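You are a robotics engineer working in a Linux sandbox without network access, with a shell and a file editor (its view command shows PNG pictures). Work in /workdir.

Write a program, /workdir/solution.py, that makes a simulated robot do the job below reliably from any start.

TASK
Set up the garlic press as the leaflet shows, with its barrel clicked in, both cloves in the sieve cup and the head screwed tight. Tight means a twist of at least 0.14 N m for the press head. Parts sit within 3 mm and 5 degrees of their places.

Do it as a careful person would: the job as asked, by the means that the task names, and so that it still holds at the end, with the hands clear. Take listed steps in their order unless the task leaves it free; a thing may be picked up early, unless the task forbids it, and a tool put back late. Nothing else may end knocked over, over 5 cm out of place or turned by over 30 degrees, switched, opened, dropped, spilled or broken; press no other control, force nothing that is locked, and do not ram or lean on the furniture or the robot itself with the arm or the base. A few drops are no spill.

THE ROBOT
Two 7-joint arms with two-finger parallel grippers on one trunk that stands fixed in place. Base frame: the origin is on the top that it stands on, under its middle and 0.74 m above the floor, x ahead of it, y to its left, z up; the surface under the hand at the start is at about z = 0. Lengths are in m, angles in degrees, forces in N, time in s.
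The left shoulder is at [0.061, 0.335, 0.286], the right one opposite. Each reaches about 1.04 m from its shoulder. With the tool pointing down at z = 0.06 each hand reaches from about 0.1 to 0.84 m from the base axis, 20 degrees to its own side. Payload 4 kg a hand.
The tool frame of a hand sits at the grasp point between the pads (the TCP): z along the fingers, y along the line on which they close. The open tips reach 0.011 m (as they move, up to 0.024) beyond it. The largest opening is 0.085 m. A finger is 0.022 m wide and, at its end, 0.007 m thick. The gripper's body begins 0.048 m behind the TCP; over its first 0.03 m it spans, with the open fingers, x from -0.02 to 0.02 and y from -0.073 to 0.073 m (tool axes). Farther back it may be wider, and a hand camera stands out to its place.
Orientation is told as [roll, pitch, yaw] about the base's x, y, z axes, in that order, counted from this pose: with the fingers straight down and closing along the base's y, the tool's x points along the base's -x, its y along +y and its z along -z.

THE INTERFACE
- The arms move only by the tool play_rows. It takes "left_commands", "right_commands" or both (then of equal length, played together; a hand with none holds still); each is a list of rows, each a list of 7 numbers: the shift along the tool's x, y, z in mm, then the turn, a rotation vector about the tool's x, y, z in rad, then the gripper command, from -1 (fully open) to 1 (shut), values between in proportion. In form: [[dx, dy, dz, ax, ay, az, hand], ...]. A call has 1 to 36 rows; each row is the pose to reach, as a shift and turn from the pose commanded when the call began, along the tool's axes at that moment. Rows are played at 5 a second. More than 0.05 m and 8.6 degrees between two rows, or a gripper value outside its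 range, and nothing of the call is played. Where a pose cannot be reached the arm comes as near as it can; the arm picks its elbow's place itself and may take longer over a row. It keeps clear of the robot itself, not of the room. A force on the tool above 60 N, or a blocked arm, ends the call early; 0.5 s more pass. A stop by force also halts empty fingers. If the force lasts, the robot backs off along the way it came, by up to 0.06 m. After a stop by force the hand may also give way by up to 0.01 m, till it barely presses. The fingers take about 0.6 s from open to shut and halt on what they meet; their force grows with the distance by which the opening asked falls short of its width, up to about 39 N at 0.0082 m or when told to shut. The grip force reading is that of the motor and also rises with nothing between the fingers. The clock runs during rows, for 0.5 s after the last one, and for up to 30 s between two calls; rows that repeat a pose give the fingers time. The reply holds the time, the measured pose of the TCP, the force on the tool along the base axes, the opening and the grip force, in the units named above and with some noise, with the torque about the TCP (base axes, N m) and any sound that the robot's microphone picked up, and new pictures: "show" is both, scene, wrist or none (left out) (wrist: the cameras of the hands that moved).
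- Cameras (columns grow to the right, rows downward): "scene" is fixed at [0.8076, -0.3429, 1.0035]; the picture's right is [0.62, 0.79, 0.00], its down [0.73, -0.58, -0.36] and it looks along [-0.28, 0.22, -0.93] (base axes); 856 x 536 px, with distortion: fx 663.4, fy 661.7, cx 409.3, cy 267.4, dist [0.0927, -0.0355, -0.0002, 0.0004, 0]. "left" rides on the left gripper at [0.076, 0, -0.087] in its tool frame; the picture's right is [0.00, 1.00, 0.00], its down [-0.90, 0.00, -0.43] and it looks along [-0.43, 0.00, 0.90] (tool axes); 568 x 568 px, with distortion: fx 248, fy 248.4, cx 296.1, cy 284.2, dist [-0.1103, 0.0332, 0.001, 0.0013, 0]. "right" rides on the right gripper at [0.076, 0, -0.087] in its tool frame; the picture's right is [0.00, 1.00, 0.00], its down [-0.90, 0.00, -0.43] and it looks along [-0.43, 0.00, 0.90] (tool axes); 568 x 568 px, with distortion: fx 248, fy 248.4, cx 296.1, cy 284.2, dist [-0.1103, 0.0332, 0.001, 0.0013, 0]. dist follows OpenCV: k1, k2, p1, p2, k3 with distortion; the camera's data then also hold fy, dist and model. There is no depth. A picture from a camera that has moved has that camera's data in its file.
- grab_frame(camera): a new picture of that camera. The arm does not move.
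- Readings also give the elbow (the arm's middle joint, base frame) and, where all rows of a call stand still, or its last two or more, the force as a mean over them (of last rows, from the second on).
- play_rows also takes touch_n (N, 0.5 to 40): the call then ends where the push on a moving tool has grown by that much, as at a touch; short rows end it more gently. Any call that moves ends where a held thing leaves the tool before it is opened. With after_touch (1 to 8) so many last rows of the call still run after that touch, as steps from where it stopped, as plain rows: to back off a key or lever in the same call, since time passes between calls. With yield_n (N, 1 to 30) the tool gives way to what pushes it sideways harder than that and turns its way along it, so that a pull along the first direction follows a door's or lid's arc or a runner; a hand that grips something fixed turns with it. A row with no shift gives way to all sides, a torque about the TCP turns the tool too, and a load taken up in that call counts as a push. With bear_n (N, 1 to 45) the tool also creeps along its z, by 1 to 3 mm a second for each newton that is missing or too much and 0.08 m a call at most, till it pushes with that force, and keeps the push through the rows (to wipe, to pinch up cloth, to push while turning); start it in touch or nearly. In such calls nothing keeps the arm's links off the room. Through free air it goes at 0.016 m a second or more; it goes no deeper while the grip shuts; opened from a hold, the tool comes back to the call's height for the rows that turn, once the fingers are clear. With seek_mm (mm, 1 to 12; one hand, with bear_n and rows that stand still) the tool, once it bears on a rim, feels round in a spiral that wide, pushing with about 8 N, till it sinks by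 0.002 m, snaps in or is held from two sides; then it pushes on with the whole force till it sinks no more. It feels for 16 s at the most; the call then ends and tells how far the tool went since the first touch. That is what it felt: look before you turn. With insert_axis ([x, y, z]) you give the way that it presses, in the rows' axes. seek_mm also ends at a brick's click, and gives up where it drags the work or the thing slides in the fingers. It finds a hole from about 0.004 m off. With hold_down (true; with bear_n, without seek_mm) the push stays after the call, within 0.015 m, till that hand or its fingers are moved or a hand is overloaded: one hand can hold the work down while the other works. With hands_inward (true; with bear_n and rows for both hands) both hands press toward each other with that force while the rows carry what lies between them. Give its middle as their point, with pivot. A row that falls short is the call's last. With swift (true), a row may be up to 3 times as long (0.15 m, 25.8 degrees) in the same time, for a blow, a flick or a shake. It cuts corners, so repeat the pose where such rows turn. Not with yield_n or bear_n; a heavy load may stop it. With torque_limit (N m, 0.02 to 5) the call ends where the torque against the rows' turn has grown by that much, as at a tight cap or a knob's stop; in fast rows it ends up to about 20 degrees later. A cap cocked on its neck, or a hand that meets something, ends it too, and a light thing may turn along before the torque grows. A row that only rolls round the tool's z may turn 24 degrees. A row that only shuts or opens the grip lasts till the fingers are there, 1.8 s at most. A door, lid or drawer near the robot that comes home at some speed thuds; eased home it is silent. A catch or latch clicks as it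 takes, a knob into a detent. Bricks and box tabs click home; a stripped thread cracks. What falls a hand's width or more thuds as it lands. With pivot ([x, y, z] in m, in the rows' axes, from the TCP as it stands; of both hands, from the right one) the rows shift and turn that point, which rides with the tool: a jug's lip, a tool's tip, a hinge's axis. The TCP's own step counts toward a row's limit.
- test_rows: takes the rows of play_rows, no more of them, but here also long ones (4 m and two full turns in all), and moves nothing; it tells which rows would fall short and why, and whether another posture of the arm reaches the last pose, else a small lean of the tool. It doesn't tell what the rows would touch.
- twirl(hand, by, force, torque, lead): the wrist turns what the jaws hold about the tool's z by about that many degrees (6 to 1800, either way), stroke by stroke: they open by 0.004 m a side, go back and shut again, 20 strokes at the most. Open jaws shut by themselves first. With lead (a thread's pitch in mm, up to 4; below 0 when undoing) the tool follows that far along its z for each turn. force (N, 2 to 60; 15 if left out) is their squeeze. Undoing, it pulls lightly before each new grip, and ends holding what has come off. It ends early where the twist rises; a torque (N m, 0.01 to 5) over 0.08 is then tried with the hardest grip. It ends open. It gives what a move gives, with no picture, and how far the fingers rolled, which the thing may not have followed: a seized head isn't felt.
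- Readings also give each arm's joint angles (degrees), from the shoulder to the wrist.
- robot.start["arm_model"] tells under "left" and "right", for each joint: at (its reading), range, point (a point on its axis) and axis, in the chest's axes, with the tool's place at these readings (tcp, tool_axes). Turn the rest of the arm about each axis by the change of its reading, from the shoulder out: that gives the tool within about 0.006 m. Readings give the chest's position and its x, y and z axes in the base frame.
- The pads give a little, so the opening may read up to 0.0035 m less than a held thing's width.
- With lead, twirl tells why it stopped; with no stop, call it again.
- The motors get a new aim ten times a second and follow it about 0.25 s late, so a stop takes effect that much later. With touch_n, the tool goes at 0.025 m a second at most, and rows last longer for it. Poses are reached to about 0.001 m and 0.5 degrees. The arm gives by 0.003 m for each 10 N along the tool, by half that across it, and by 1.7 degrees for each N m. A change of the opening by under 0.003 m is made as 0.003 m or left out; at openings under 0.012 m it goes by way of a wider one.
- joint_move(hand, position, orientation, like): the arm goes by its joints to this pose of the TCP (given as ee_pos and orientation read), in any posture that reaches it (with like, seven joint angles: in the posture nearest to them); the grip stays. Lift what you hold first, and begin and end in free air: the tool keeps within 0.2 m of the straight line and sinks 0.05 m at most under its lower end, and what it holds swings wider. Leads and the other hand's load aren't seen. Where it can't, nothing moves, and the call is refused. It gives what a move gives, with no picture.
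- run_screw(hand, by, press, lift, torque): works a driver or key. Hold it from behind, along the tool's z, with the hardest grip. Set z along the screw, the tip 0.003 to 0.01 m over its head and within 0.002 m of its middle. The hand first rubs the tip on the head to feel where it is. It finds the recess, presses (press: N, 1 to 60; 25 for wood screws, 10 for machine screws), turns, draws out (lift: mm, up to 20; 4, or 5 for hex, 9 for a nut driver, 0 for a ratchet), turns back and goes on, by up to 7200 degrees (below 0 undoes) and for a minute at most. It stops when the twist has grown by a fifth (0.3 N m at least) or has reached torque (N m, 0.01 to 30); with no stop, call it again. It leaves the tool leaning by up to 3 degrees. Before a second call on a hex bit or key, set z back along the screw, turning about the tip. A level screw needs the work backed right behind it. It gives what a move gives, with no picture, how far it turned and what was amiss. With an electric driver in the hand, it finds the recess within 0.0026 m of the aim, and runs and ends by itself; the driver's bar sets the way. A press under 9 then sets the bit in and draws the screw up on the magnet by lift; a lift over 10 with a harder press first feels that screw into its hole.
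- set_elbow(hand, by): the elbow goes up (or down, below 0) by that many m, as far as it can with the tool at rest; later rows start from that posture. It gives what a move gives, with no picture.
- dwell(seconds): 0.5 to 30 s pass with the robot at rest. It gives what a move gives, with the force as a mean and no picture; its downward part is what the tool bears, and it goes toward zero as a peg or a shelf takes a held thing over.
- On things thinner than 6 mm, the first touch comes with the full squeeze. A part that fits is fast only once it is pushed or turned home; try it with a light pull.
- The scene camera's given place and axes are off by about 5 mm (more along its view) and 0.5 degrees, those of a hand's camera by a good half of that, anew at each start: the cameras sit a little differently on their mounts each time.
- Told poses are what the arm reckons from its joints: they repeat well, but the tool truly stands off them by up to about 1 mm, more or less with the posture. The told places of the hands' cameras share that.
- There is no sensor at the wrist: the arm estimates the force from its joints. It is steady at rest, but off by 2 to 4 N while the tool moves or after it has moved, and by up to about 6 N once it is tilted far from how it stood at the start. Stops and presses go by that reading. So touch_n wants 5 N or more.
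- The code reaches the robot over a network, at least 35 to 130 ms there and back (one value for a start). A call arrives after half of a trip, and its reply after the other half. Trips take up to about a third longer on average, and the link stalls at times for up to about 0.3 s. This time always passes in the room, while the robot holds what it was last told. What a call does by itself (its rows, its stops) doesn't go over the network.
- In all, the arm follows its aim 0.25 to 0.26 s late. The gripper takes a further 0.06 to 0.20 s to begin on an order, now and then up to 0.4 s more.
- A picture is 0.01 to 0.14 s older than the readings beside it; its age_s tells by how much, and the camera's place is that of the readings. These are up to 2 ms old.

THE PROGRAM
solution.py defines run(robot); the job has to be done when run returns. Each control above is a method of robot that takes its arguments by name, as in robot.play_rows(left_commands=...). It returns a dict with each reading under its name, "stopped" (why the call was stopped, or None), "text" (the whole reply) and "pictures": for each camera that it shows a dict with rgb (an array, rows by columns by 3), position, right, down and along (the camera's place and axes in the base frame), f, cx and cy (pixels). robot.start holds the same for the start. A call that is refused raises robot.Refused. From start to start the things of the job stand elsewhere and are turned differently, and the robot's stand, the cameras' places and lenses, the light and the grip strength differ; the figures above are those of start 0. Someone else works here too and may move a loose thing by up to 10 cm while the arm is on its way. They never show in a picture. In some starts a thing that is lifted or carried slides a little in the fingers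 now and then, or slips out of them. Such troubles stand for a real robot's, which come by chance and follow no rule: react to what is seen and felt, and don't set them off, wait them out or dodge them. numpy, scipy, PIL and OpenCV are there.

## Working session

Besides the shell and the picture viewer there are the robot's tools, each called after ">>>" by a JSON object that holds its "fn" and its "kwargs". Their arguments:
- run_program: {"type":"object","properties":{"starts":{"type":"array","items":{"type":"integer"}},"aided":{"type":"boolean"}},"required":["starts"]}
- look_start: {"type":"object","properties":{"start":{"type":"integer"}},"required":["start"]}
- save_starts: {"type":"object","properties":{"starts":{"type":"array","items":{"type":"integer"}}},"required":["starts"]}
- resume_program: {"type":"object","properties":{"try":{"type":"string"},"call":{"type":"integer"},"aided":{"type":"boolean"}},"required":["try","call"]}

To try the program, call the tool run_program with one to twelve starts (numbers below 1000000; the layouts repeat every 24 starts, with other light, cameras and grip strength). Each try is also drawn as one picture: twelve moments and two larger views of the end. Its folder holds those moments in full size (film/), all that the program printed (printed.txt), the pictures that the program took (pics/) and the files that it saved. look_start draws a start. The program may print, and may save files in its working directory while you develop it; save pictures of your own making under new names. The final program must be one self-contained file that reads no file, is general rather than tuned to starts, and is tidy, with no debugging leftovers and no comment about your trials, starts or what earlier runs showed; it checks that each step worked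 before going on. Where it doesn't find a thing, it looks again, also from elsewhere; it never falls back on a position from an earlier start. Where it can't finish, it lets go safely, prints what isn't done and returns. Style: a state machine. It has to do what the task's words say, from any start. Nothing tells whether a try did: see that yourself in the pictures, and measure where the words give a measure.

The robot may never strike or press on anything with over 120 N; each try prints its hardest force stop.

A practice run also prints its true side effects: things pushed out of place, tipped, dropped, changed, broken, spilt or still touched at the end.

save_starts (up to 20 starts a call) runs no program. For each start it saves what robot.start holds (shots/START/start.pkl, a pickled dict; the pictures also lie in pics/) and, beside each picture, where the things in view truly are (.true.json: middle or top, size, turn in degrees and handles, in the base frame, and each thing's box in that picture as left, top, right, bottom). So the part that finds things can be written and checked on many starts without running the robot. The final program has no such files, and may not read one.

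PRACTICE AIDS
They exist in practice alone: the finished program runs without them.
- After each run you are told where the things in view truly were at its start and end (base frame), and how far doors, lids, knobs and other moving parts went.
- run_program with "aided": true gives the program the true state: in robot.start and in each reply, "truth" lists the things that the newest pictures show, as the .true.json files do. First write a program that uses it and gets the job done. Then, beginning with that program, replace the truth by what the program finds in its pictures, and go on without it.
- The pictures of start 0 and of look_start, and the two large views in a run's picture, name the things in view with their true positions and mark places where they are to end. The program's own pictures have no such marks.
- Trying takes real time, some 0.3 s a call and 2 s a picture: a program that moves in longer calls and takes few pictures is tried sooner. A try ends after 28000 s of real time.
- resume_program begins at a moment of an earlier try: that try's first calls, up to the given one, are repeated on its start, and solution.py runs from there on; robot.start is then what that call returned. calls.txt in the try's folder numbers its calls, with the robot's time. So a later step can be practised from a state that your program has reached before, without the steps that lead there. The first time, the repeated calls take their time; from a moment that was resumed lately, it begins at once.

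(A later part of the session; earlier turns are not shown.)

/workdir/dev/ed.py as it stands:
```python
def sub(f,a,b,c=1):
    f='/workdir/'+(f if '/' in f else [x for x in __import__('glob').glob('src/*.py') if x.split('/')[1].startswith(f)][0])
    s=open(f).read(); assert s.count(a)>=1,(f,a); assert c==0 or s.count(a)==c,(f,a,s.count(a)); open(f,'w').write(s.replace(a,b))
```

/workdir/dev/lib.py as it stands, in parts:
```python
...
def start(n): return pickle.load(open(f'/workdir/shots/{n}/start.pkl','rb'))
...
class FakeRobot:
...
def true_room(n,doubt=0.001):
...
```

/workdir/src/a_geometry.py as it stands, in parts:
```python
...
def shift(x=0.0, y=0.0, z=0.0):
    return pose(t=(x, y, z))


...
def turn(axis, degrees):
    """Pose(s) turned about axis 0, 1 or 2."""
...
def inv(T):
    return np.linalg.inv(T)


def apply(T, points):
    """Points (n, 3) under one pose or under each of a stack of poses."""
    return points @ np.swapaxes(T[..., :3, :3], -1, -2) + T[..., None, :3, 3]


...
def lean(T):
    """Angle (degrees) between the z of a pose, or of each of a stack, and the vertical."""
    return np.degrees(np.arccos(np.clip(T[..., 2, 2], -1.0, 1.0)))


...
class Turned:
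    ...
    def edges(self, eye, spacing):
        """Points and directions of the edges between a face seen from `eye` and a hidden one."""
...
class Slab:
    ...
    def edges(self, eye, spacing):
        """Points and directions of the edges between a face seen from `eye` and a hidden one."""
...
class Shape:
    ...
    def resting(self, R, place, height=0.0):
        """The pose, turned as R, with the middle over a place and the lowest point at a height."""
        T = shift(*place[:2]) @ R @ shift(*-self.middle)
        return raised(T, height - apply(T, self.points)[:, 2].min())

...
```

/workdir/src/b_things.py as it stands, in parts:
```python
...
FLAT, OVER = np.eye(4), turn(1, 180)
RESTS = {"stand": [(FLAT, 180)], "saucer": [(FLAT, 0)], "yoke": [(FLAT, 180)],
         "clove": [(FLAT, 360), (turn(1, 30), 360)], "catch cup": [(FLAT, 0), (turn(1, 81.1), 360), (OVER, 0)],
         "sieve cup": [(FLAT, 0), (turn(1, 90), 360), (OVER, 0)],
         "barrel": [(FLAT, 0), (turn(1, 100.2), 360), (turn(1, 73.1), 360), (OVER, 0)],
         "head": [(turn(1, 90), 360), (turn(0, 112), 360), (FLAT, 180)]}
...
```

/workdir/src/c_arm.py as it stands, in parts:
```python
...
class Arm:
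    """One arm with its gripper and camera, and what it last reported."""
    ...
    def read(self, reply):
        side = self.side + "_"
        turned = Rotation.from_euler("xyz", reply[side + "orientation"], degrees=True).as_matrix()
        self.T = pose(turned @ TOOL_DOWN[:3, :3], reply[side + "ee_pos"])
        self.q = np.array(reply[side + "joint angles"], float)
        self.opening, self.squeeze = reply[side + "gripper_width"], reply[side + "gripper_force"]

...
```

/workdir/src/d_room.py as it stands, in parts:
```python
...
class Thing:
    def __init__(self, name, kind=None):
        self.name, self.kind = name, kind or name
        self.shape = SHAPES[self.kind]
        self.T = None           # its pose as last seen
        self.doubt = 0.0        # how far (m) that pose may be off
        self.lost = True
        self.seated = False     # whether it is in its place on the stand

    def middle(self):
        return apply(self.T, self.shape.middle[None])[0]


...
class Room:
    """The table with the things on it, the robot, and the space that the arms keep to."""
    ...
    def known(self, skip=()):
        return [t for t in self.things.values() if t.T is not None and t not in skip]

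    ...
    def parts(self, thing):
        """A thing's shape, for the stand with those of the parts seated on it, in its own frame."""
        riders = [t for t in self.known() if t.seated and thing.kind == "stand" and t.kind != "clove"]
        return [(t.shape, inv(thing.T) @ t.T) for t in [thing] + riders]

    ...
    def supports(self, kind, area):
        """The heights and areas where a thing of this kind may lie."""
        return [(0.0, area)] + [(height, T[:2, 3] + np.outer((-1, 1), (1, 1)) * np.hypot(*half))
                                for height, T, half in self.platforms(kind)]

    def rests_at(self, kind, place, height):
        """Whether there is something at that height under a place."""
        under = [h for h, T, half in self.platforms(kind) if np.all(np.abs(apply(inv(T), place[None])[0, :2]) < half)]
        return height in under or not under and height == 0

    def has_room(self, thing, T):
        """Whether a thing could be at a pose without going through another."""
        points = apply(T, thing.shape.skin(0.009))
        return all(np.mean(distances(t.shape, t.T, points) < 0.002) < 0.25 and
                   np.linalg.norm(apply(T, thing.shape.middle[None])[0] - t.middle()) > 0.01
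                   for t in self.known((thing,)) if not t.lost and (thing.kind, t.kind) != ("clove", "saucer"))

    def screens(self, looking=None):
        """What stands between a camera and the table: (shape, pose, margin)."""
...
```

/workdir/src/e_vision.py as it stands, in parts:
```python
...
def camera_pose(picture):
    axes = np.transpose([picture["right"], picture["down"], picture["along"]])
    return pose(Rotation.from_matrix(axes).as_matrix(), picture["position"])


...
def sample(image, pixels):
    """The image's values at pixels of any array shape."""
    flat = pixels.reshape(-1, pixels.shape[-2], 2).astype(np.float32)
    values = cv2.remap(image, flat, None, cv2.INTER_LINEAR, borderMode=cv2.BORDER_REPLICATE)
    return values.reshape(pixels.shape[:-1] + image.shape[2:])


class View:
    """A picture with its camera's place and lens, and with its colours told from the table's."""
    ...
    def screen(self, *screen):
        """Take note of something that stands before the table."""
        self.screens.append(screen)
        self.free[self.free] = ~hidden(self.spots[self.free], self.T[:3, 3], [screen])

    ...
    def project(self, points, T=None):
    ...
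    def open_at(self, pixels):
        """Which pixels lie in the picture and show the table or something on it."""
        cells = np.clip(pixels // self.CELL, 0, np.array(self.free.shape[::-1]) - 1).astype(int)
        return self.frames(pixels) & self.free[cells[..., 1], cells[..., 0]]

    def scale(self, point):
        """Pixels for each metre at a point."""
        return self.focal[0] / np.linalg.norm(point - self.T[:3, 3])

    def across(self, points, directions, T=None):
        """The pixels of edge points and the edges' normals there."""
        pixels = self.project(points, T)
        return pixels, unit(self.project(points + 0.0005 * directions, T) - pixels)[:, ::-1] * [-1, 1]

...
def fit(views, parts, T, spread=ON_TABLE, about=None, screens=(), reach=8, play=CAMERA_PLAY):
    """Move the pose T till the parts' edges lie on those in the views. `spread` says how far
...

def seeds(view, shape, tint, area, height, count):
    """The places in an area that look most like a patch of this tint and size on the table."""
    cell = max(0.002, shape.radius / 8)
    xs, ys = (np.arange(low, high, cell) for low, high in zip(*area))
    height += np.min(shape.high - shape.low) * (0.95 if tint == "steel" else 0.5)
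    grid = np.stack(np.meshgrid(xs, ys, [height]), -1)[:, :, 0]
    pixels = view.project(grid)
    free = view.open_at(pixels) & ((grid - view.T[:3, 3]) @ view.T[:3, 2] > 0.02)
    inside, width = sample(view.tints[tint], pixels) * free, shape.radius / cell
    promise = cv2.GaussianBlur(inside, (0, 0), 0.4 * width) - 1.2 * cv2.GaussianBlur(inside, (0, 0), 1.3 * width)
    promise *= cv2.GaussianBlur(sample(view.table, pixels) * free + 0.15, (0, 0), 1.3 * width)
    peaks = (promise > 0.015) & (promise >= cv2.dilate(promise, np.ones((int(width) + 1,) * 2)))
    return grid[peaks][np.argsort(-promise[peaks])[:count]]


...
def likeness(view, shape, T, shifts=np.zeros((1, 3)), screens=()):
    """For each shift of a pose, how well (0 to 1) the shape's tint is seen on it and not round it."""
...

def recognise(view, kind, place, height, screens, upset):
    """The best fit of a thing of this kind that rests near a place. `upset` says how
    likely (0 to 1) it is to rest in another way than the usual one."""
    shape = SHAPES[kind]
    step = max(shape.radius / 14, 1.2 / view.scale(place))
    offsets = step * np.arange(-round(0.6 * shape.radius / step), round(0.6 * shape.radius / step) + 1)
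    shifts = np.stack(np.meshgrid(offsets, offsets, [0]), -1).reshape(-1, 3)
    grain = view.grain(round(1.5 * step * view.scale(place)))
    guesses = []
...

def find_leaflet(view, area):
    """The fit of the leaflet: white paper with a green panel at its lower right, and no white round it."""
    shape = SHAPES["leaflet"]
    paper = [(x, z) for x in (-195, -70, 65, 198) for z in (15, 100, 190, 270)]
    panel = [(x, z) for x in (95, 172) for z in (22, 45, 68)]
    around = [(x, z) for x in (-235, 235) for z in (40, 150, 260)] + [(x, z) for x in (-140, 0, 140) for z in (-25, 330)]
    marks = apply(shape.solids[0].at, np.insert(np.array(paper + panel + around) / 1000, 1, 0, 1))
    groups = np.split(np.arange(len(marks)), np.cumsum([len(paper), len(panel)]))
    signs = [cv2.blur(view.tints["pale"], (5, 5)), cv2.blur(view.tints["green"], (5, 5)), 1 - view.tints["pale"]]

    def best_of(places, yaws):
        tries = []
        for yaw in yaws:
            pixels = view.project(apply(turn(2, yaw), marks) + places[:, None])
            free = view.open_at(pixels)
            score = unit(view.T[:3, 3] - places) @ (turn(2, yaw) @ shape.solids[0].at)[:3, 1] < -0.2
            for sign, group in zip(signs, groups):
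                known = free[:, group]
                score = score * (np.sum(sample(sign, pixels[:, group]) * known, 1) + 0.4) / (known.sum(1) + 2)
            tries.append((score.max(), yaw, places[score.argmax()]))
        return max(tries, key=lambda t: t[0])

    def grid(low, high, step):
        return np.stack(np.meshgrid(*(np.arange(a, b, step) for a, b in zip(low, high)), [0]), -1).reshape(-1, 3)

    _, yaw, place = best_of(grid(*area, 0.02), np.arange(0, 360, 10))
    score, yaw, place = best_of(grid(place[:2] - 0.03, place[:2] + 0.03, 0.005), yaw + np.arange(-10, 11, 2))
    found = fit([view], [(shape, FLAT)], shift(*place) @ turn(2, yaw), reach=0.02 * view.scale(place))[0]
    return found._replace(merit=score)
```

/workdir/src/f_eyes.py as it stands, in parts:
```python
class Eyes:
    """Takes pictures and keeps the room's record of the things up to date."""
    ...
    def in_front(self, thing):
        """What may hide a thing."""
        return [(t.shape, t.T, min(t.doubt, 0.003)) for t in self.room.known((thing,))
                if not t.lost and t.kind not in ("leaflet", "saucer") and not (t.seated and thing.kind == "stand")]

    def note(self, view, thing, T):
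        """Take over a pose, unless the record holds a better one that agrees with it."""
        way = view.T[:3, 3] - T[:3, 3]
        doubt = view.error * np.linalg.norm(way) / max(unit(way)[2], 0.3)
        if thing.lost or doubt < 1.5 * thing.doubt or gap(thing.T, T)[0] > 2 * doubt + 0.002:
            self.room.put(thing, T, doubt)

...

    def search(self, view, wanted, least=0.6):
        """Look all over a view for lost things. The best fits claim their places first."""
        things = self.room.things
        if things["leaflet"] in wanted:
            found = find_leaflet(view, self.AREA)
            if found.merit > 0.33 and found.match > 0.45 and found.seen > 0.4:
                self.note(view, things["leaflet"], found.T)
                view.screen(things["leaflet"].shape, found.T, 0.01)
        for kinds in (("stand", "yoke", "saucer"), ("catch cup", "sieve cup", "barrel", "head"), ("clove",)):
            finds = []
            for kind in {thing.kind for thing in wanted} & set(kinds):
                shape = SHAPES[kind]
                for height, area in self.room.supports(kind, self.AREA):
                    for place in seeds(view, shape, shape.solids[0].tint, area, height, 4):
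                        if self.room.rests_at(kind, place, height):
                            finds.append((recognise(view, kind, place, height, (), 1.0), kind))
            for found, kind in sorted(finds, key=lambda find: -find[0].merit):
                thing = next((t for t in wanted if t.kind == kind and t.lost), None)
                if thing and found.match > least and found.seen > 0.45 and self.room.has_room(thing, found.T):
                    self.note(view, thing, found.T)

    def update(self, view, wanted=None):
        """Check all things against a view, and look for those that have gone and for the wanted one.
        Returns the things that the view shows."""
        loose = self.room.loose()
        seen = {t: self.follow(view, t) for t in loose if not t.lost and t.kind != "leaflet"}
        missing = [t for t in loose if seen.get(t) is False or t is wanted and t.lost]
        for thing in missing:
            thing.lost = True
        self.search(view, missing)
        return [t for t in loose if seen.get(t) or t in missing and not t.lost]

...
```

```bash
cd /workdir; cat dev/devtail.py dev/build.py dev/lib.py dev/t_rec.py dev/t_search.py dev/t_plan.py dev/show.py dev/lg.sh dev/ed.py
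```

```text
# ======== development only ========
import pickle as _pickle, time as _time, traceback as _tb
_LOG = open("log.txt", "w")
_CALLS = []
_S = dict(n=0, t=0.0, job=None, truth={})
np.set_printoptions(precision=4, suppress=True, linewidth=200)
def _log(*a):
    print(f"[{_S['n']:3d} {_S['t']:6.1f}]", *a, file=_LOG, flush=True)
def _p(T):
    return f"({1000*T[0,3]:.1f},{1000*T[1,3]:.1f},{1000*T[2,3]:.1f}) lean{lean(T):.1f} yaw{heading(T[:3,0] if lean(T) < 45 else T[:3,2]):.1f}"
_NAMES={'press stand':'stand','steel catch cup':'catch cup','press yoke':'yoke','steel sieve cup':'sieve cup','brass barrel':'barrel','press head':'head','leaflet':'leaflet','white saucer':'saucer','plump garlic clove':'clove'}
def _err(thing, T=None):
    T = thing.T if T is None else T
    c = apply(T, thing.shape.middle[None])[0]
    ts = [t for t in _S['truth'] if _NAMES.get(t['name']) == thing.kind]
    if not ts: return ''
    t = min(ts, key=lambda t: np.linalg.norm(c - t['centre']))
    return f"  ERR{np.round(1000*(c-t['centre']),1)} true tilt{t['tilt']} yaw{t['yaw']}"
class _Robot:
    def __init__(s, robot):
        s.r, s.start, s.Refused = robot, _RESUME['start'] if _RESUME else robot.start, robot.Refused
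        _CALLS.append(('start', {}, s.strip(s.start)))
    def strip(s, r):
        r = dict(r); r['pictures'] = {k: {a: b for a, b in v.items() if a != 'rgb'} for k, v in r.get('pictures', {}).items()}
        return r
    def __getattr__(s, name):
        def f(**kw):
            try: r = getattr(s.r, name)(**kw)
            except s.Refused as e:
                _CALLS.append((name, kw, str(e))); _log('   REFUSED', name, e); raise
            _S['n'] += 1; _S['t'] = r.get('t', _S['t']); _CALLS.append((name, kw, s.strip(r)))
            if name == 'grab_frame':
                _S['truth'] = r.get('truth', []); _log('   pic', kw['camera'])
            else:
                side = kw.get('hand') or ('left' if 'left_commands' in kw else 'right')
                more = {k: v for k, v in kw.items() if k not in ('left_commands', 'right_commands', 'hand', 'position', 'orientation', 'like')}
                heard = [l for l in r['text'].splitlines() if 'heard' in l or 'out of reach' in l or name == 'twirl' and not l.startswith(('left', 'right', 'chest', 't:'))]
                _log('   ', name[:5], side[0], len(kw.get(side + '_commands', [])), more or '', np.round(np.array(r[side + '_ee_pos']) * 1000, 1).tolist(), r[side + '_orientation'], 'F', r[side + '_force'], 'Mz', r[side + '_moment'][2],
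                     'w', r[side + '_gripper_width'], r[side + '_gripper_force'], 'q7', r[side + '_joint angles'][6], (r['stopped'] or '')[:60], *heard)
            return r
        return f
def _wrap(cls, name, after=None, before=None):
    old = getattr(cls, name)
    def f(self, *a, **k):
        b = before(self, *a, **k) if before else None
        r = old(self, *a, **k)
        if after: after(self, r, b, *a, **k)
        return r
    setattr(cls, name, f)
_SNAPS = []
_RESUME = None
def _freeze(job, state):
    def plain(x):
        if isinstance(x, Arm): return ('@arm', x.side)
        if isinstance(x, Thing): return ('@thing', x.name)
        if isinstance(x, tuple) and hasattr(x, '_fields'): return ('@nt', type(x).__name__, [plain(v) for v in x])
        if isinstance(x, Counter): return ('@counter', [(plain(k), v) for k, v in x.items()])
        if isinstance(x, Exception): return str(x)
        if isinstance(x, list): return [plain(v) for v in x]
        return x
    def fields(o, skip): return {k: plain(v) for k, v in o.__dict__.items() if k not in skip}
    return (_S['n'], state, _pickle.dumps(dict(
        job=fields(job, ('robot', 'arms', 'room', 'eyes', 'planner', 'things', 'stand')), planner=fields(job.planner, ('room',)),
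        arms=[fields(a, ('robot', 'ear', 'chain')) for a in job.arms], things={k: fields(t, ('shape',)) for k, t in job.things.items()})))
def _thaw(job, blob):
    d = _pickle.loads(blob)
    def live(x):
        if isinstance(x, tuple) and x and isinstance(x[0], str):
            if x[0] == '@arm': return next(a for a in job.arms if a.side == x[1])
            if x[0] == '@thing': return job.things[x[1]]
            if x[0] == '@nt': return globals()[x[1]](*[live(v) for v in x[2]])
            if x[0] == '@counter': return Counter({live(k): v for k, v in x[1]})
        return [live(v) for v in x] if isinstance(x, list) else x
    for o, f in [(job, d['job']), (job.planner, d['planner']), *zip(job.arms, d['arms']), *((job.things[k], f) for k, f in d['things'].items())]:
        o.__dict__.update({k: live(v) for k, v in f.items()})
def _state(name):
    old = getattr(Job, name)
    def f(self):
        _log('STATE', name.upper(), self.part.name if self.part else ''); _SNAPS.append(_freeze(self, name))
        try: return old(self)
        except Trouble as t:
            _log('TROUBLE', name, repr(t)); print(f"{_S['n']}:{name}: {t}"); raise
    setattr(Job, name, f)
for _s in State:
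    if _s is not State.DONE: _state(_s.name.lower())
_old_fit = fit
def fit(views, parts, T, *a, **k):
    r = _old_fit(views, parts, T, *a, **k); _S['fit'] = r[0]; _S.setdefault('fits', []).append(r[0]); return r
def _f(f): return f"m{f.match:.2f} s{f.seen:.2f} M{f.merit:.1f}"
def _clear(*a, **k): _S['fits'] = []
_wrap(Eyes, 'follow', lambda s, r, b, v, t: _S['fits'] and (r is not None or t is _S['job'].part or t.kind == 'stand') and _log('      follow', t.name, r, _f(_S['fit']), _p(_S['fit'].T), f'd{1000*t.doubt:.1f}', _err(t, _S['fit'].T)), _clear)
_wrap(Eyes, 'search', lambda s, r, b, v, w, *a: [_log('      search', t.name, 'LOST' if t.lost else _p(t.T) + _err(t)) for t in w])
_wrap(Eyes, 'in_hand', lambda s, r, b, v, arm, **k: _log('      in_hand', [_f(f) for f in _S['fits']], 'vs nominal', np.round(untwist(arm.hold @ inv(_S['job'].pick.hold)) * [1000, 1000, 1000, 57.3, 57.3, 57.3], 1), _p(arm.load.T), _err(arm.load)), _clear)
_wrap(Eyes, 'calibrate', lambda s, r, b, arm, v: _log('      calibrated', np.round(untwist(inv(b) @ arm.mount) * [1000, 1000, 1000, 57.3, 57.3, 57.3], 2), _f(_S['fits'][0])), lambda s, arm, v: (_clear(), arm.mount)[1])
_wrap(Eyes, 'garlic', lambda s, r, b, v: _log('      garlic', round(float(r), 3)))
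_wrap(Eyes, 'measure', lambda s, r, b, v, t: _log('      measure', t.name, [_f(f) + ' ' + _p(inv(s.room.things['stand'].T) @ f.T) for f in _S['fits']], _err(t)), _clear)
_wrap(Planner, 'plan', lambda s, r, b, part, e: _log('      plan', r[0].arm.side, f"w{1000*r[0].grip.width:.0f} a{180-lean(r[0].grip.at):.0f} tilt{180-lean(part.T@inv(r[0].hold)):.0f} c{r[0].cost:.1f}+{r[1].cost:.1f}", 'SEAT' if r[1].seats else 'STAGE', _p(r[1].target)))
_LOOKS = {}
def _snap(eyes, view, b, arm=None):
    _LOOKS[_S['n']] = dict(order=len(_LOOKS), side=arm.side if arm else 'scene', T=view.T.copy(), error=view.error, truth=_S['truth'],
        arms=[dict(T=a.T, q=a.q, opening=a.opening, mount=a.mount, calibrated=a.calibrated, load=a.load and a.load.name, hold=a.hold) for a in eyes.room.arms],
        things={k: dict(T=t.T, doubt=t.doubt, lost=t.lost, seated=t.seated) for k, t in eyes.room.things.items()})
_wrap(Eyes, 'look', _snap)
def run(robot):
    t0 = _time.process_time(); w0 = _time.time()
    try:
        job = _S['job'] = Job(_Robot(robot))
        if _RESUME:
            _S['n'] = _RESUME['n']; _thaw(job, _RESUME['blob']); _CALLS.extend([None] * _S['n'])
            if 'experiment' in globals(): experiment(job)
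            else: job.run(State[_RESUME['state'].upper()])
        else: job.run()
    except Exception:
        _log(_tb.format_exc()); print(_tb.format_exc()[-1200:])
    finally:
        _pickle.dump(_CALLS, open('calls.pkl', 'wb')); _pickle.dump(_LOOKS, open('looks.pkl', 'wb')); _pickle.dump(_SNAPS, open('snaps.pkl', 'wb'))
        print(f"calls {_S['n']} robot {_S['t']:.0f}s cpu {_time.process_time()-t0:.0f}s wall {_time.time()-w0:.0f}s")
# build.py [final] | [resume RUN CALL [STATE] [experiment.py]]
import glob,sys,pickle
a=sys.argv[1:]
s=''.join(open(f).read() for f in sorted(glob.glob('/workdir/src/*.py')))
if a[:1]!=['final']:
    s+=open('/workdir/dev/devtail.py').read()
if a[:1]==['resume']:
    r=a[1].split('_'); d=glob.glob(f'/workdir/runs/{int(r[0]):03d}_start{r[1] if len(r)>1 else "*"}')[0]; n=int(a[2])
    want=[x for x in a[3:] if not x.endswith('.py')]
    start=pickle.load(open(d+'/calls.pkl','rb'))[0][2]
    try: snap=[x for x in pickle.load(open(d+'/snaps.pkl','rb')) if x[0]==n and (not want or x[1]==want[0])][0]
    except FileNotFoundError:
        L=pickle.load(open(d+'/looks.pkl','rb'))[n]
        for x in L['arms']: x['asked']=x['opening']
        snap=(n,'next',pickle.dumps(dict(job={},planner={},arms=L['arms'],things=L['things'])))
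    s+=f"\n_RESUME = _pickle.loads({pickle.dumps(dict(start=start,n=n,state=snap[1],blob=snap[2]))!r})\n"
    for x in a[3:]:
        if x.endswith('.py'): s+=open(x).read()
    print('resume',d.split('/')[-1],n,snap[1])
open('/workdir/solution.py','w').write(s); compile(s,'s','exec'); print(len(s.splitlines()),'lines')
# offline access to the sources
import glob,json,pickle,sys,time
for _f in sorted(glob.glob('/workdir/src/*.py')):
    exec(compile(open(_f).read(),_f,'exec'),globals())
np.set_printoptions(precision=4,suppress=True,linewidth=200)
def start(n): return pickle.load(open(f'/workdir/shots/{n}/start.pkl','rb'))
def loadpic(path):
    d=json.load(open(path[:-4]+'.json')); d['rgb']=cv2.imread(path)[:,:,::-1].copy(); return d
NAMES={'press stand':'stand','steel catch cup':'catch cup','press yoke':'yoke','steel sieve cup':'sieve cup','brass barrel':'barrel','press head':'head','leaflet':'leaflet','white saucer':'saucer','plump garlic clove':'clove'}
def truth(n):
    out={}
    for cam in ('left','right','scene'):
        k=0
        for t in json.load(open(f'/workdir/shots/{n}/pics/000_{cam}.true.json'))['things']:
            name=NAMES.get(t['name'])
            if name=='leaflet' and abs(t['centre'][2]-0.133)>0.01: continue
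            if name=='clove':
                if any(np.allclose(t['centre'],o['centre']) for o in out.values()): continue
                name='second clove' if 'first clove' in out else 'first clove'
            if name: out[name]=t
    return out
def true_pose(name,t):
    c=np.array(t['centre']); R=turn(2,t['yaw'])
    if name=='head': R=R@turn(1,90)
    if 'clove' in name: R=R@turn(2,90)
    sh=SHAPES['clove' if 'clove' in name else name]
    return shift(*c)@R@shift(*-sh.middle)
class FakeRobot:
    class Refused(Exception): pass
    def __init__(s,st): s.start=st
def montage(ims,cols,out):
    h=max(i.shape[0] for i in ims); w=max(i.shape[1] for i in ims); rows=(len(ims)+cols-1)//cols
    M=np.zeros((rows*h,cols*w,3),np.uint8)
    for k,i in enumerate(ims): M[k//cols*h:k//cols*h+i.shape[0],k%cols*w:k%cols*w+i.shape[1]]=i
    cv2.imwrite(out,M[:,:,::-1])
def classmap(v):
    col={'green':(0,255,0),'brass':(255,128,0),'pale':(0,128,255),'garlic':(255,255,0)}
    im=sum(v.tints[k][...,None]*np.array(c) for k,c in col.items())+v.table[...,None]*70
    fr=cv2.resize(v.free.astype(np.uint8),tuple(v.size),interpolation=0)
    im=np.clip(im,0,255)*(0.35+0.65*fr[...,None])
    return im.astype(np.uint8)
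def wrist_view(path,opening=85,extra=()):
    p=loadpic(path); side='left' if 'left' in path else 'right'
    st=start(0); a=Arm(FakeRobot(st),side,None)
    T=camera_pose(p); tool=T@inv(a.mount)
    v=View(p,T,[(hand_shape(opening),tool,0.002)]+list(extra)); v.tool=tool
    return v
def overlay(im,v,shape,T,col=(255,0,0),k=1):
    P,D,_,_=outline(v,[(shape,FLAT)],T)
    for u in v.project(apply(T,P)): cv2.circle(im,tuple(np.round((u*k+(k-1)/2)*16).astype(int)),8 if k==1 else 14,col,-1,cv2.LINE_AA,4)
def robot_screens(st,cam):
    rb=FakeRobot(st); arms=[Arm(rb,s,None) for s in('left','right')]
    screens=[(MAST,np.eye(4),0.01)]
    for a in arms:
        b=a.chain.balls(*a.chain.forward(a.q[None])[:2])[0]; b=np.vstack([b[0]*[1,1,0.2],b]); B=np.r_[0.055,BALLS]
        if a.side==cam: screens+=[(Balls(b[:LINKS],B[:LINKS]),np.eye(4),0.005),(hand_shape(85),a.T,0.002)]
        else: screens.append((Balls(b,B),np.eye(4),0.005))
    return screens
def true_room(n,doubt=0.001):
    st=start(n); rb=FakeRobot(st); arms=[Arm(rb,s,None) for s in('left','right')]; room=Room(arms)
    tr={}
    for m in (n%24,n%24+24):
        if m<40: tr.update(truth(m))
    for k,t in tr.items():
        T=true_pose(k,t)
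        if 'clove' in k: T[2,3]=0.0112
        else: T[2,3]-=apply(T,room.things[k].shape.points)[:,2].min()
        room.put(room.things[k],T,0.01 if k=='leaflet' else doubt)
    return room
def set_q(arm,q): arm.q=np.array(q,float); arm.T=arm.chain.forward(arm.q[None])[0][0]

def rundir(r): return r if '/' in str(r) else glob.glob(f'/workdir/runs/{int(str(r).split("_")[0]):03d}_start{str(r).split("_")[1] if "_" in str(r) else "*"}')[0]
def looks(r): return pickle.load(open(rundir(r)+'/looks.pkl','rb'))
def picfile(r,n):
    d=rundir(r); return [f for f in sorted(glob.glob(d+'/pics/*.png'),key=lambda f:int(f.split('/')[-1].split('_')[0])) if '/000_' not in f][looks(r)[n]['order']-len(looks(r))]
def moment(r,n):
    """room, eyes, arm, view as at picture n of a run"""
    d=rundir(r); L=looks(r)[n]; st=pickle.load(open(d+'/calls.pkl','rb'))[0][2]
    rb=FakeRobot(st); arms=[Arm(rb,s,None) for s in('left','right')]; room=Room(arms)
    for k,t in L['things'].items(): room.things[k].__dict__.update(t)
    for a,x in zip(arms,L['arms']): a.__dict__.update(x); a.load=x['load'] and room.things[x['load']]
    arm={'left':arms[0],'right':arms[1]}.get(L['side'])
    v=View(loadpic(picfile(r,n)),L['T'],room.screens(arm)); v.error=L['error']; v.truth=L['truth']
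    return room,Eyes(rb,room),arm,v
def showfit(v,parts,T,screens=(),size=400,margin=1.25):
    """zoomed crop; green = supported edge points, red = unsupported"""
    P,D,_,_=outline(v,parts,T,screens); u,nrm=v.across(apply(T,P),D@T[:3,:3].T)
    miss,clear=v.nearest_edges(u,nrm,1.5); sup=clear*ramp(np.abs(miss),1.6,0.8)
    c=(u.min(0)+u.max(0))/2; half=np.ptp(u,axis=0).max()/2*margin; k=size/2/half
    M=np.array([[k,0,size/2-k*c[0]],[0,k,size/2-k*c[1]]]); im=cv2.warpAffine(v.rgb.astype(np.uint8),M,(size,size),flags=cv2.INTER_CUBIC); raw=im.copy()
    for p,s_ in zip(u@M[:,:2].T+M[:,2],sup): cv2.circle(im,tuple(np.round(p*16).astype(int)),18,(int(255*(1-s_)),int(255*s_),0),-1,cv2.LINE_AA,4)
    return raw,im
from lib import *
# for true things in scene shots: score of each kind/rest hypothesis near it
import lib
GROUPS={'catch cup':('catch cup','sieve cup'),'sieve cup':('catch cup','sieve cup'),'barrel':('barrel','head'),'head':('barrel','head'),'stand':('stand','yoke'),'yoke':('stand','yoke'),'saucer':('saucer',),'first clove':('clove',)}
def trial(v,name,T,tag):
    out=[]
    for kind in GROUPS[name]:
        sh=SHAPES[kind]; c=apply(T,SHAPES['clove' if 'clove' in name else name].middle[None])[0]
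        S=seeds(v,sh,sh.solids[0].tint,np.array([c[:2]-0.15,c[:2]+0.15]),0.004*(kind=='clove'),6); S=[s for s in S if np.linalg.norm(s[:2]-c[:2])<0.045]
        if not S: out.append(f'{kind[:3]}:noseed'); continue
        for up in (0,1):
            f=max((recognise(v,kind,s,0.004*(kind=='clove'),(),up) for s in S),key=lambda f:f.merit)
            if f.T is None: continue
            if up==0 or lean(f.T)!=lean(f0.T): out.append(f"{kind[:3]}{lean(f.T):.0f}:{f.merit:.2f}(m{f.match:.2f} s{f.seen:.1f})")
            if up==0: f0=f
    print(tag,f'{name[:5]:5s}',' '.join(out),flush=True)
if __name__=='__main__':
  for n in map(int,sys.argv[2:]):
    st=start(n); rb=FakeRobot(st); arms=[Arm(rb,s,None) for s in('left','right')]; room=Room(arms); tr=true_room(n)
    p=st['pictures']['scene']; v=View(p,camera_pose(p),room.screens())
    for k in sys.argv[1].split(','):
        name=[kk for kk in tr.things if kk.startswith(k)][0]; t=tr.things[name]
        if t.T is not None and v.open_at(v.project(t.middle()[None]))[0]: trial(v,name,t.T,n)
from lib import *
# full search on the start's scene picture; prints match of each find, '!' where wrong
import lib
for n in map(int,sys.argv[1:]):
    st=start(n); rb=FakeRobot(st); arms=[Arm(rb,s,None) for s in('left','right')]; room=Room(arms); eyes=Eyes(rb,room); tr=true_room(n)
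    p=st['pictures']['scene']; v=View(p,camera_pose(p),room.screens()); v.error=0.02
    rec=[]; old=lib.recognise
    def spy(*a,**k): f=old(*a,**k); rec.append((a[1],f)); return f
    lib.recognise=spy; t=time.time(); eyes.search(v,list(room.things.values())); lib.recognise=old; out=[]
    for k,th in room.things.items():
        T=tr.things[k]
        if k=='leaflet' or T.T is None: continue
        cands=[x for x in tr.things.values() if x.kind==th.kind and x.T is not None]
        if th.lost:
            near=[f for kk,f in rec if kk==th.kind and f.T is not None and np.linalg.norm(f.T[:3,3]-T.T[:3,3])<0.04]
            out.append(f"{k[:5]}:-"+(f"(m{near[0].match:.2f} s{near[0].seen:.2f})" if near else '' if not v.open_at(v.project(T.middle()[None]))[0] else '(NOSEED)'))
        else:
            d=min(np.linalg.norm(th.middle()-x.middle()) for x in cands); f=[f for kk,f in rec if f.T is th.T][0]
            out.append(f"{k[:5]}:{f.match:.2f}"+('!!!WRONG' if d>0.03 or abs(lean(th.T)-lean(T.T))>10 else ''))
    print(n,' '.join(out),f'{time.time()-t:.0f}s',flush=True)
from lib import *
t=time.time()
for k in SEATS: g=grips(k); print(k,len(g),sum(len(x.spins) for x in g),sum(x.seats for x in g),round(time.time()-t,1))
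for n in map(int,sys.argv[1:]):
    room=true_room(n); P=Planner(room)
    for a in room.arms: set_q(a,Room.PARKED)
    extra={a:0.0 for a in room.arms}
    for name in ['catch cup','yoke','barrel','sieve cup','first clove','second clove','head']:
        part=room.things[name]; out=[]
        for step in range(4):
            t=time.time()
            try: pick,place=P.plan(part,extra)
            except Trouble as e: out.append('FAIL '+str(e)); break
            tool=part.T@inv(pick.hold)
            out.append(f"{pick.arm.side[0]} w{1000*pick.grip.width:.0f} a{lean(pick.grip.at)*-1+180:.0f} z{1000*(pick.grip.at@[0,0,finger_reach(pick.grip.width),1])[2]:.1f} tilt{180-lean(tool):.0f} c{pick.cost:.1f}+{place.cost:.1f} "+('SEAT' if place.seats else f'({place.target[0,3]:.2f},{place.target[1,3]:.2f}) lean{lean(place.target):.0f}')+f' {time.time()-t:.1f}s')
            extra={a:0.0 if a is pick.arm else 1.5 for a in room.arms}
            room.put(part,place.target if place.seats else settled(part.shape,place.target),0.001)
            if place.seats: break
        print(n,f'{name:12s}',' -> '.join(out),flush=True)
        room.put(part,room.things['stand'].T@shift(z=SEATS[part.kind].home),0.0); part.seated=True
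from lib import *
# show.py run  n:thing ...   -> tmp/m.png (raw | fit)
ims=[]
for a in sys.argv[2:]:
    n,name=a.split(':'); room,eyes,arm,v=moment(sys.argv[1],int(n))
    if not name: ims+=[cv2.resize(v.rgb.astype(np.uint8),(400,400) if arm else (400,250)),cv2.resize(classmap(v),(400,400) if arm else (400,250))]; continue
    t=[t for k,t in room.things.items() if k.startswith(name)][0]
    if arm and arm.load is t:
        try: eyes.in_hand(v,arm)
        except Trouble as e: print(e)
        f=fit([v],[(t.shape,FLAT)],t.T,np.full(6,1e-5),screens=eyes.in_front(t),reach=2)[0]
    else: f=fit([v],room.parts(t),t.T,screens=eyes.in_front(t),reach=8)[0]
    print(a,f'm{f.match:.2f} s{f.seen:.2f} M{f.merit:.1f}',np.round(1000*f.T[:3,3],1))
    ims+=showfit(v,room.parts(t),f.T,eyes.in_front(t))
montage(ims,4,'/workdir/tmp/m.png')
#!/bin/bash
# lg.sh run from to [regex to drop]
f=$(ls -d /workdir/runs/$(printf %03d ${1%%_*})_start$( [[ $1 == *_* ]] && echo ${1##*_} || echo '*' ) | head -1)/log.txt
awk -v a=$2 -v b=$3 '{n=substr($0,2,index($0,"]")-2); split(n,x," "); if (x[1]+0>=a && x[1]+0<=b) print}' $f | grep -vE "${4:-XXXX}" | sed -E 's/^\[ *([0-9]+) +[0-9.]+\] +/\1 /; s/, /,/g; s/ true tilt/ tt/' | cut -c1-210
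def sub(f,a,b,c=1):
    f='/workdir/'+(f if '/' in f else [x for x in __import__('glob').glob('src/*.py') if x.split('/')[1].startswith(f)][0])
    s=open(f).read(); assert s.count(a)>=1,(f,a); assert c==0 or s.count(a)==c,(f,a,s.count(a)); open(f,'w').write(s.replace(a,b))
```

View /workdir/start0/pics/000_scene.png

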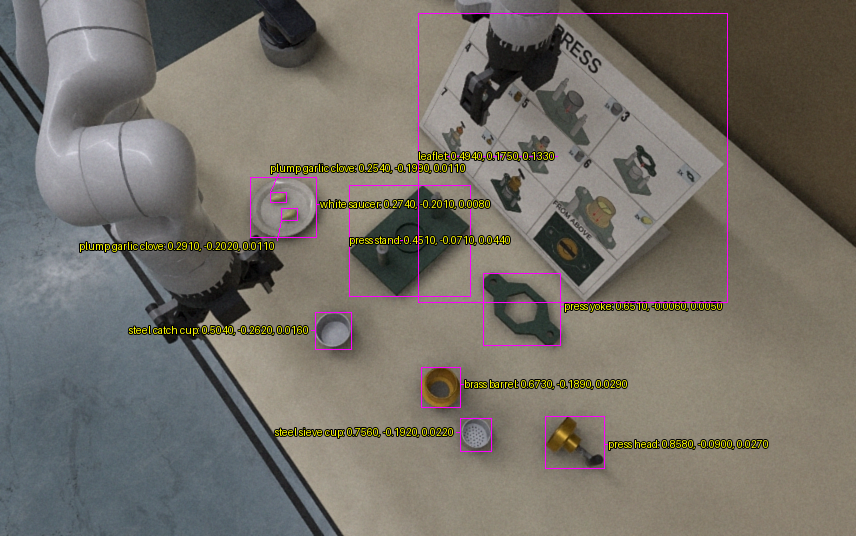

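```bash
cd /workdir; cat > tmp/e1.py <<'EOF'
import sys; sys.path.insert(0,'dev')
from ed import sub
# ---- things
sub('d','''        self.seated = False     # whether it is in its place on the stand
''','''        self.seated = False     # whether it is in its place on the stand
        self.upset = 0.3        # how likely it is to rest in another way than it last did
        self.ghosts = []        # places where it was seen from afar, but not from close by
''')
# ---- recognise
s=open('src/e_vision.py').read()
a=s.index('def recognise('); b=s.index('def find_leaflet(')
s=s[:a]+'''def recognise(view, thing, place, height, screens):
    """The good fits of a thing that rests near a place, in any of the ways in which it can."""
    shape, rests = thing.shape, RESTS[thing.kind]
    step = max(shape.radius / 14, 1.2 / view.scale(place))
    offsets = step * np.arange(-round(0.6 * shape.radius / step), round(0.6 * shape.radius / step) + 1)
    shifts = np.stack(np.meshgrid(offsets, offsets, [0]), -1).reshape(-1, 3)
    grain = view.grain(round(1.5 * step * view.scale(place)))
    usual = lean(rests[0][0] if thing.T is None else thing.T)
    guesses = []
    for R, period in rests:
        tries = []
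        for yaw in np.arange(0, max(period, 1), 10 if shape.radius > 0.06 else 15):
            T = shape.resting(turn(2, yaw) @ R, place, height)
            points, directions = shape.edges(apply(inv(T), view.T[None, :3, 3])[0], 2 * step)
            points = apply(T, points)
            x, y = view.across(points, directions @ T[:3, :3].T)[1].T
            pixels = view.project(points + shifts[:, None])
            free = view.open_at(pixels)
            along = np.sum(sample(grain, pixels) * np.c_[x * x - y * y, 2 * x * y], 2)
            score = np.sum(along * free, 1) / np.maximum(free.sum(1), 0.6 * len(points))
            score *= 0.1 + likeness(view, shape, T, shifts)
            tries.append((score.max(), shift(*shifts[score.argmax()]) @ T))
        guesses += sorted(tries, key=lambda t: -t[0])[:2]
    for score, T in guesses:
        prior = 1.0 if abs(lean(T) - usual) < 8 else thing.upset
        if score > (0.3 if prior == 1 else 0.6) * max(guess[0] for guess in guesses):
            found = fit([view], [(shape, FLAT)], T, screens=screens, reach=max(3, 2 * step * view.scale(place)))[0]
            alike = likeness(view, shape, found.T, screens=screens)[0]
            if found.match > 0.6 and found.seen > 0.45 and alike > 0.2:
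                yield found._replace(merit=prior * found.match ** 2 * alike)


'''+s[b:]
open('src/e_vision.py','w').write(s)
s=open('src/f_eyes.py').read()
a=s.index('    def search('); b=s.index('    def update(')
s=s[:a]+'''    def search(self, view, wanted):
        """Look all over a view for lost things. The best fits claim their places first."""
        leaflet = self.room.things["leaflet"]
        if leaflet in wanted:
            found = find_leaflet(view, self.AREA)
            if found.merit > 0.33 and found.match > 0.45 and found.seen > 0.4:
                self.note(view, leaflet, found.T)
                view.screen(leaflet.shape, found.T, 0.01)
        for kinds in (("stand", "yoke", "saucer"), ("catch cup", "sieve cup", "barrel", "head"), ("clove",)):
            finds = [(found, thing) for thing in wanted if thing.kind in kinds for found in self.finds(view, thing)]
            for found, thing in sorted(finds, key=lambda find: -find[0].merit):
                ghost = view.error > 0.01 and any(np.linalg.norm(found.T[:3, 3] - place) < 0.03 for place in thing.ghosts)
                if thing.lost and not ghost and self.room.has_room(thing, found.T):
                    self.note(view, thing, found.T)

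    def finds(self, view, thing):
        for height, area in self.room.supports(thing.kind, self.AREA):
            for place in seeds(view, thing.shape, area, height):
                if self.room.rests_at(thing.kind, place, height):
                    yield from recognise(view, thing, place, height, self.in_front(thing))

'''+s[b:]
open('src/f_eyes.py','w').write(s)
sub('e','''def seeds(view, shape, tint, area, height, count):
    """The places in an area that look most like a patch of this tint and size on the table."""
    cell = max(0.002, shape.radius / 8)''','''def seeds(view, shape, area, height, count=4):
    """The places in an area that look most like a patch of the shape's tint and size on the table."""
    tint, cell = shape.solids[0].tint, max(0.002, shape.radius / 8)''')
EOF
python tmp/e1.py
cat > dev/t_search.py <<'EOF'
from lib import *
# full search on the start's scene picture; prints match of each find, '!' where wrong
import lib
for n in map(int,sys.argv[1:]):
    st=start(n); rb=FakeRobot(st); arms=[Arm(rb,s,None) for s in('left','right')]; room=Room(arms); eyes=Eyes(rb,room); tr=true_room(n)
    p=st['pictures']['scene']; v=View(p,camera_pose(p),room.screens()); v.error=0.02
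    rec=[]; old=lib.recognise; oldfit=lib.fit; allf=[]
    def spy(*a,**k):
        for f in old(*a,**k): rec.append((a[1].kind,f)); yield f
    def spyfit(views,parts,*a,**k): r=oldfit(views,parts,*a,**k); allf.append((parts[0][0],r[0])); return r
    lib.recognise=spy; lib.fit=spyfit; t=time.time(); eyes.search(v,list(room.things.values())); lib.recognise=old; lib.fit=oldfit; out=[]
    for k,th in room.things.items():
        T=tr.things[k]
        if k=='leaflet' or T.T is None: continue
        cands=[x for x in tr.things.values() if x.kind==th.kind and x.T is not None]
        if th.lost:
            if th.kind=='clove': T=max(cands,key=lambda c:min([np.linalg.norm(c.middle()-x.middle()) for x in room.known() if x.kind=='clove']+[1]))
            near=sorted([f for sh,f in allf if sh is th.shape and np.linalg.norm(f.T[:3,3]-T.T[:3,3])<(0.02 if th.kind=='clove' else 0.04)],key=lambda f:-f.match)
            out.append(f"{k[:5]}:-"+(f"(m{near[0].match:.2f} s{near[0].seen:.2f} a{likeness(v,th.shape,near[0].T)[0]:.2f})" if near else '' if not v.open_at(v.project(T.middle()[None]))[0] else '(NOSEED)'))
        else:
            d=min(np.linalg.norm(th.middle()-x.middle()) for x in cands); f=[f for kk,f in rec if f.T is th.T][0]
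            out.append(f"{k[:5]}:{f.match:.2f}"+(f'!!!WRONG(l{lean(th.T):.0f} d{d:.2f})' if d>0.03 or abs(lean(th.T)-lean(T.T))>10 else ''))
    print(n,' '.join(out),f'{time.time()-t:.0f}s',flush=True)
EOF
cd dev; export OMP_NUM_THREADS=1 OPENBLAS_NUM_THREADS=1; (python t_search.py $(seq 0 19) > ../tmp/s1.txt 2>&1 &  python t_search.py $(seq 20 39) > ../tmp/s2.txt 2>&1; wait); cat ../tmp/s1.txt ../tmp/s2.txt
```

```text
0 stand:0.81 sauce:0.60 catch:0.86 yoke:0.94 barre:0.89 sieve:0.83 head:0.74 first:0.83 secon:0.83 25s
1 stand:0.88 sauce:0.84 catch:0.81 yoke:0.95 barre:0.84 sieve:0.78 head:0.82 first:0.83 secon:0.84 18s
2 stand:-(m0.89 s1.00 a0.06) sauce:0.68 catch:0.84 yoke:0.95 barre:0.84 sieve:0.84 head:- first:0.82 secon:0.81 15s
3 stand:0.87 sauce:0.89 catch:0.85 yoke:0.95 barre:0.89 sieve:0.86 head:0.90 first:0.79 secon:0.79 21s
4 stand:-(m0.89 s1.00 a0.02) sauce:0.67 catch:0.83 yoke:0.91 barre:0.87 sieve:0.74 head:0.83 first:0.85 secon:0.79 19s
5 stand:0.85 sauce:0.71 catch:0.76 yoke:0.94 barre:0.86 sieve:0.73 head:0.67 first:0.87 secon:0.78 20s
6 stand:0.92 sauce:0.80 catch:0.84 yoke:0.97 barre:0.91 sieve:0.73 head:0.85 first:0.89 secon:0.75 22s
7 stand:-(m0.89 s1.00 a0.16) sauce:0.91 catch:0.71 yoke:0.93 barre:0.92 sieve:0.70 head:0.71 first:0.83 secon:0.89!!!WRONG(l0 d0.79) 18s
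8 stand:0.85 sauce:-(m0.97 s0.42 a0.56) catch:0.89 yoke:0.96 barre:0.91 sieve:0.78 head:0.80 first:0.80 secon:- 18s
9 stand:-(m0.88 s1.00 a0.19) sauce:0.66 catch:0.93 yoke:0.96 barre:0.85 sieve:0.79 head:0.76 first:0.80 secon:0.81 20s
10 stand:-(m0.89 s0.91 a0.12) sauce:0.86 catch:0.77 yoke:0.95 barre:0.88 sieve:0.81 head:0.68 first:0.85 secon:0.86 19s
11 stand:0.90 sauce:0.78 catch:0.79 yoke:0.92 barre:0.93 sieve:0.88 head:0.89 first:0.85 secon:0.86 20s
12 stand:0.90 sauce:0.65 catch:0.86 yoke:0.96 barre:0.92 sieve:0.85 head:0.84 first:0.87 secon:0.81 21s
13 stand:0.90 sauce:0.70 catch:0.79 yoke:0.94 barre:0.86 sieve:0.73 head:0.78 first:0.83 secon:0.73 22s
14 stand:0.88 sauce:0.74 catch:0.85 yoke:0.95 barre:0.89 sieve:0.82 head:0.86 first:0.85 secon:0.84 21s
15 stand:0.85 sauce:0.82 catch:0.76 yoke:0.93 barre:0.89 sieve:0.80 head:0.77 first:0.85 secon:0.79 19s
16 stand:-(m0.88 s1.00 a0.19) sauce:0.70 catch:0.66!!!WRONG(l81 d0.75) yoke:0.95 barre:0.92 sieve:0.81 head:0.76 first:0.86 secon:0.83 17s
17 stand:-(m0.88 s1.00 a0.17) sauce:0.88 catch:- yoke:0.91 barre:0.79 sieve:0.78 head:0.78 first:0.82 secon:-(m0.89 s0.38 a0.42) 19s
18 stand:0.91 sauce:0.69 catch:0.86 yoke:0.96 barre:0.91 sieve:0.74 head:0.81 first:0.81 secon:0.78 23s
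19 stand:0.91 sauce:0.76 catch:0.81 yoke:0.95 barre:0.95 sieve:0.80 head:0.88 first:0.86 secon:0.75 20s
20 stand:0.93 sauce:- catch:0.82 yoke:0.94 barre:0.91 sieve:0.89 head:0.79 first:- secon:- 19s
21 stand:0.92 sauce:0.82 catch:0.89 yoke:0.95 barre:0.89 sieve:0.80 head:0.93 first:0.86 secon:0.85 20s
22 stand:-(m0.90 s1.00 a0.14) sauce:-(NOSEED) catch:0.87 yoke:0.94 barre:0.94 sieve:0.81 head:0.92 first:0.86 secon:0.86 19s
23 stand:-(m0.91 s0.96 a0.19) sauce:0.61 catch:0.87 yoke:0.93 barre:0.84 sieve:0.80 head:0.87 first:0.88 secon:0.86 21s
24 stand:-(m0.98 s0.25 a0.38) sauce:-(m0.92 s0.43 a0.43) catch:0.86 yoke:0.96 barre:0.82 sieve:0.69 head:0.88 first:0.91!!!WRONG(l30 d0.00) secon:-(m0.88 s0.44 a0.69) 20s
25 stand:0.89 sauce:0.76 catch:0.78 yoke:0.93 barre:0.86 sieve:0.76 head:0.86 first:0.78 secon:0.78 19s
26 stand:0.86 sauce:0.81 catch:0.79 yoke:0.95 barre:0.88 sieve:0.73 head:- first:0.85 secon:0.87 18s
27 stand:-(m0.88 s1.00 a0.13) sauce:0.67 catch:0.88 yoke:0.93 barre:0.77 sieve:0.85 head:0.86 first:0.86 secon:0.73 18s
28 stand:-(m0.90 s0.66 a0.20) sauce:0.88 catch:0.75 yoke:0.96 barre:0.95 sieve:- head:0.65!!!WRONG(l112 d0.19) first:0.88 secon:0.88 13s
29 stand:0.82 sauce:0.76 catch:0.72 yoke:0.97 barre:-(m0.55 s0.60 a0.78) sieve:0.61!!!WRONG(l90 d0.02) head:0.62!!!WRONG(l112 d0.35) first:0.85 secon:0.87 24s
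30 stand:0.90 sauce:0.83 catch:0.82 yoke:0.96 barre:0.88 sieve:0.88 head:0.82 first:0.91 secon:0.83 20s
31 stand:-(m0.85 s1.00 a0.16) sauce:0.79 catch:0.75 yoke:0.95 barre:0.84 sieve:0.69 head:0.79 first:0.86 secon:0.78 20s
32 stand:0.86 sauce:0.73 catch:0.90 yoke:0.96 barre:0.91 sieve:0.74 head:0.91 first:0.78 secon:0.77 22s
33 stand:-(m0.89 s1.00 a0.14) sauce:0.68 catch:0.95 yoke:0.96 barre:0.86 sieve:0.71 head:0.75 first:0.87 secon:0.76 16s
34 stand:-(m0.87 s0.90 a0.14) sauce:0.62 catch:0.75 yoke:0.94 barre:0.91 sieve:0.79 head:0.69 first:0.79 secon:0.76 19s
35 stand:0.94 sauce:0.71 catch:0.81 yoke:0.96 barre:0.92 sieve:0.93 head:0.71 first:0.88 secon:0.81 23s
36 stand:- sauce:0.96 catch:0.80 yoke:0.98 barre:0.91 sieve:- head:0.87 first:0.90 secon:0.88 21s
37 stand:-(m0.92 s1.00 a0.12) sauce:0.73 catch:0.82 yoke:0.94 barre:0.73 sieve:0.83 head:0.83 first:0.81 secon:0.77 21s
38 stand:0.85 sauce:0.89 catch:0.85 yoke:0.95 barre:0.85 sieve:0.85 head:0.74 first:0.86 secon:0.91 20s
39 stand:0.88 sauce:0.71 catch:0.80 yoke:0.96 barre:0.88 sieve:0.85 head:0.88 first:0.85 secon:0.82 19s
```

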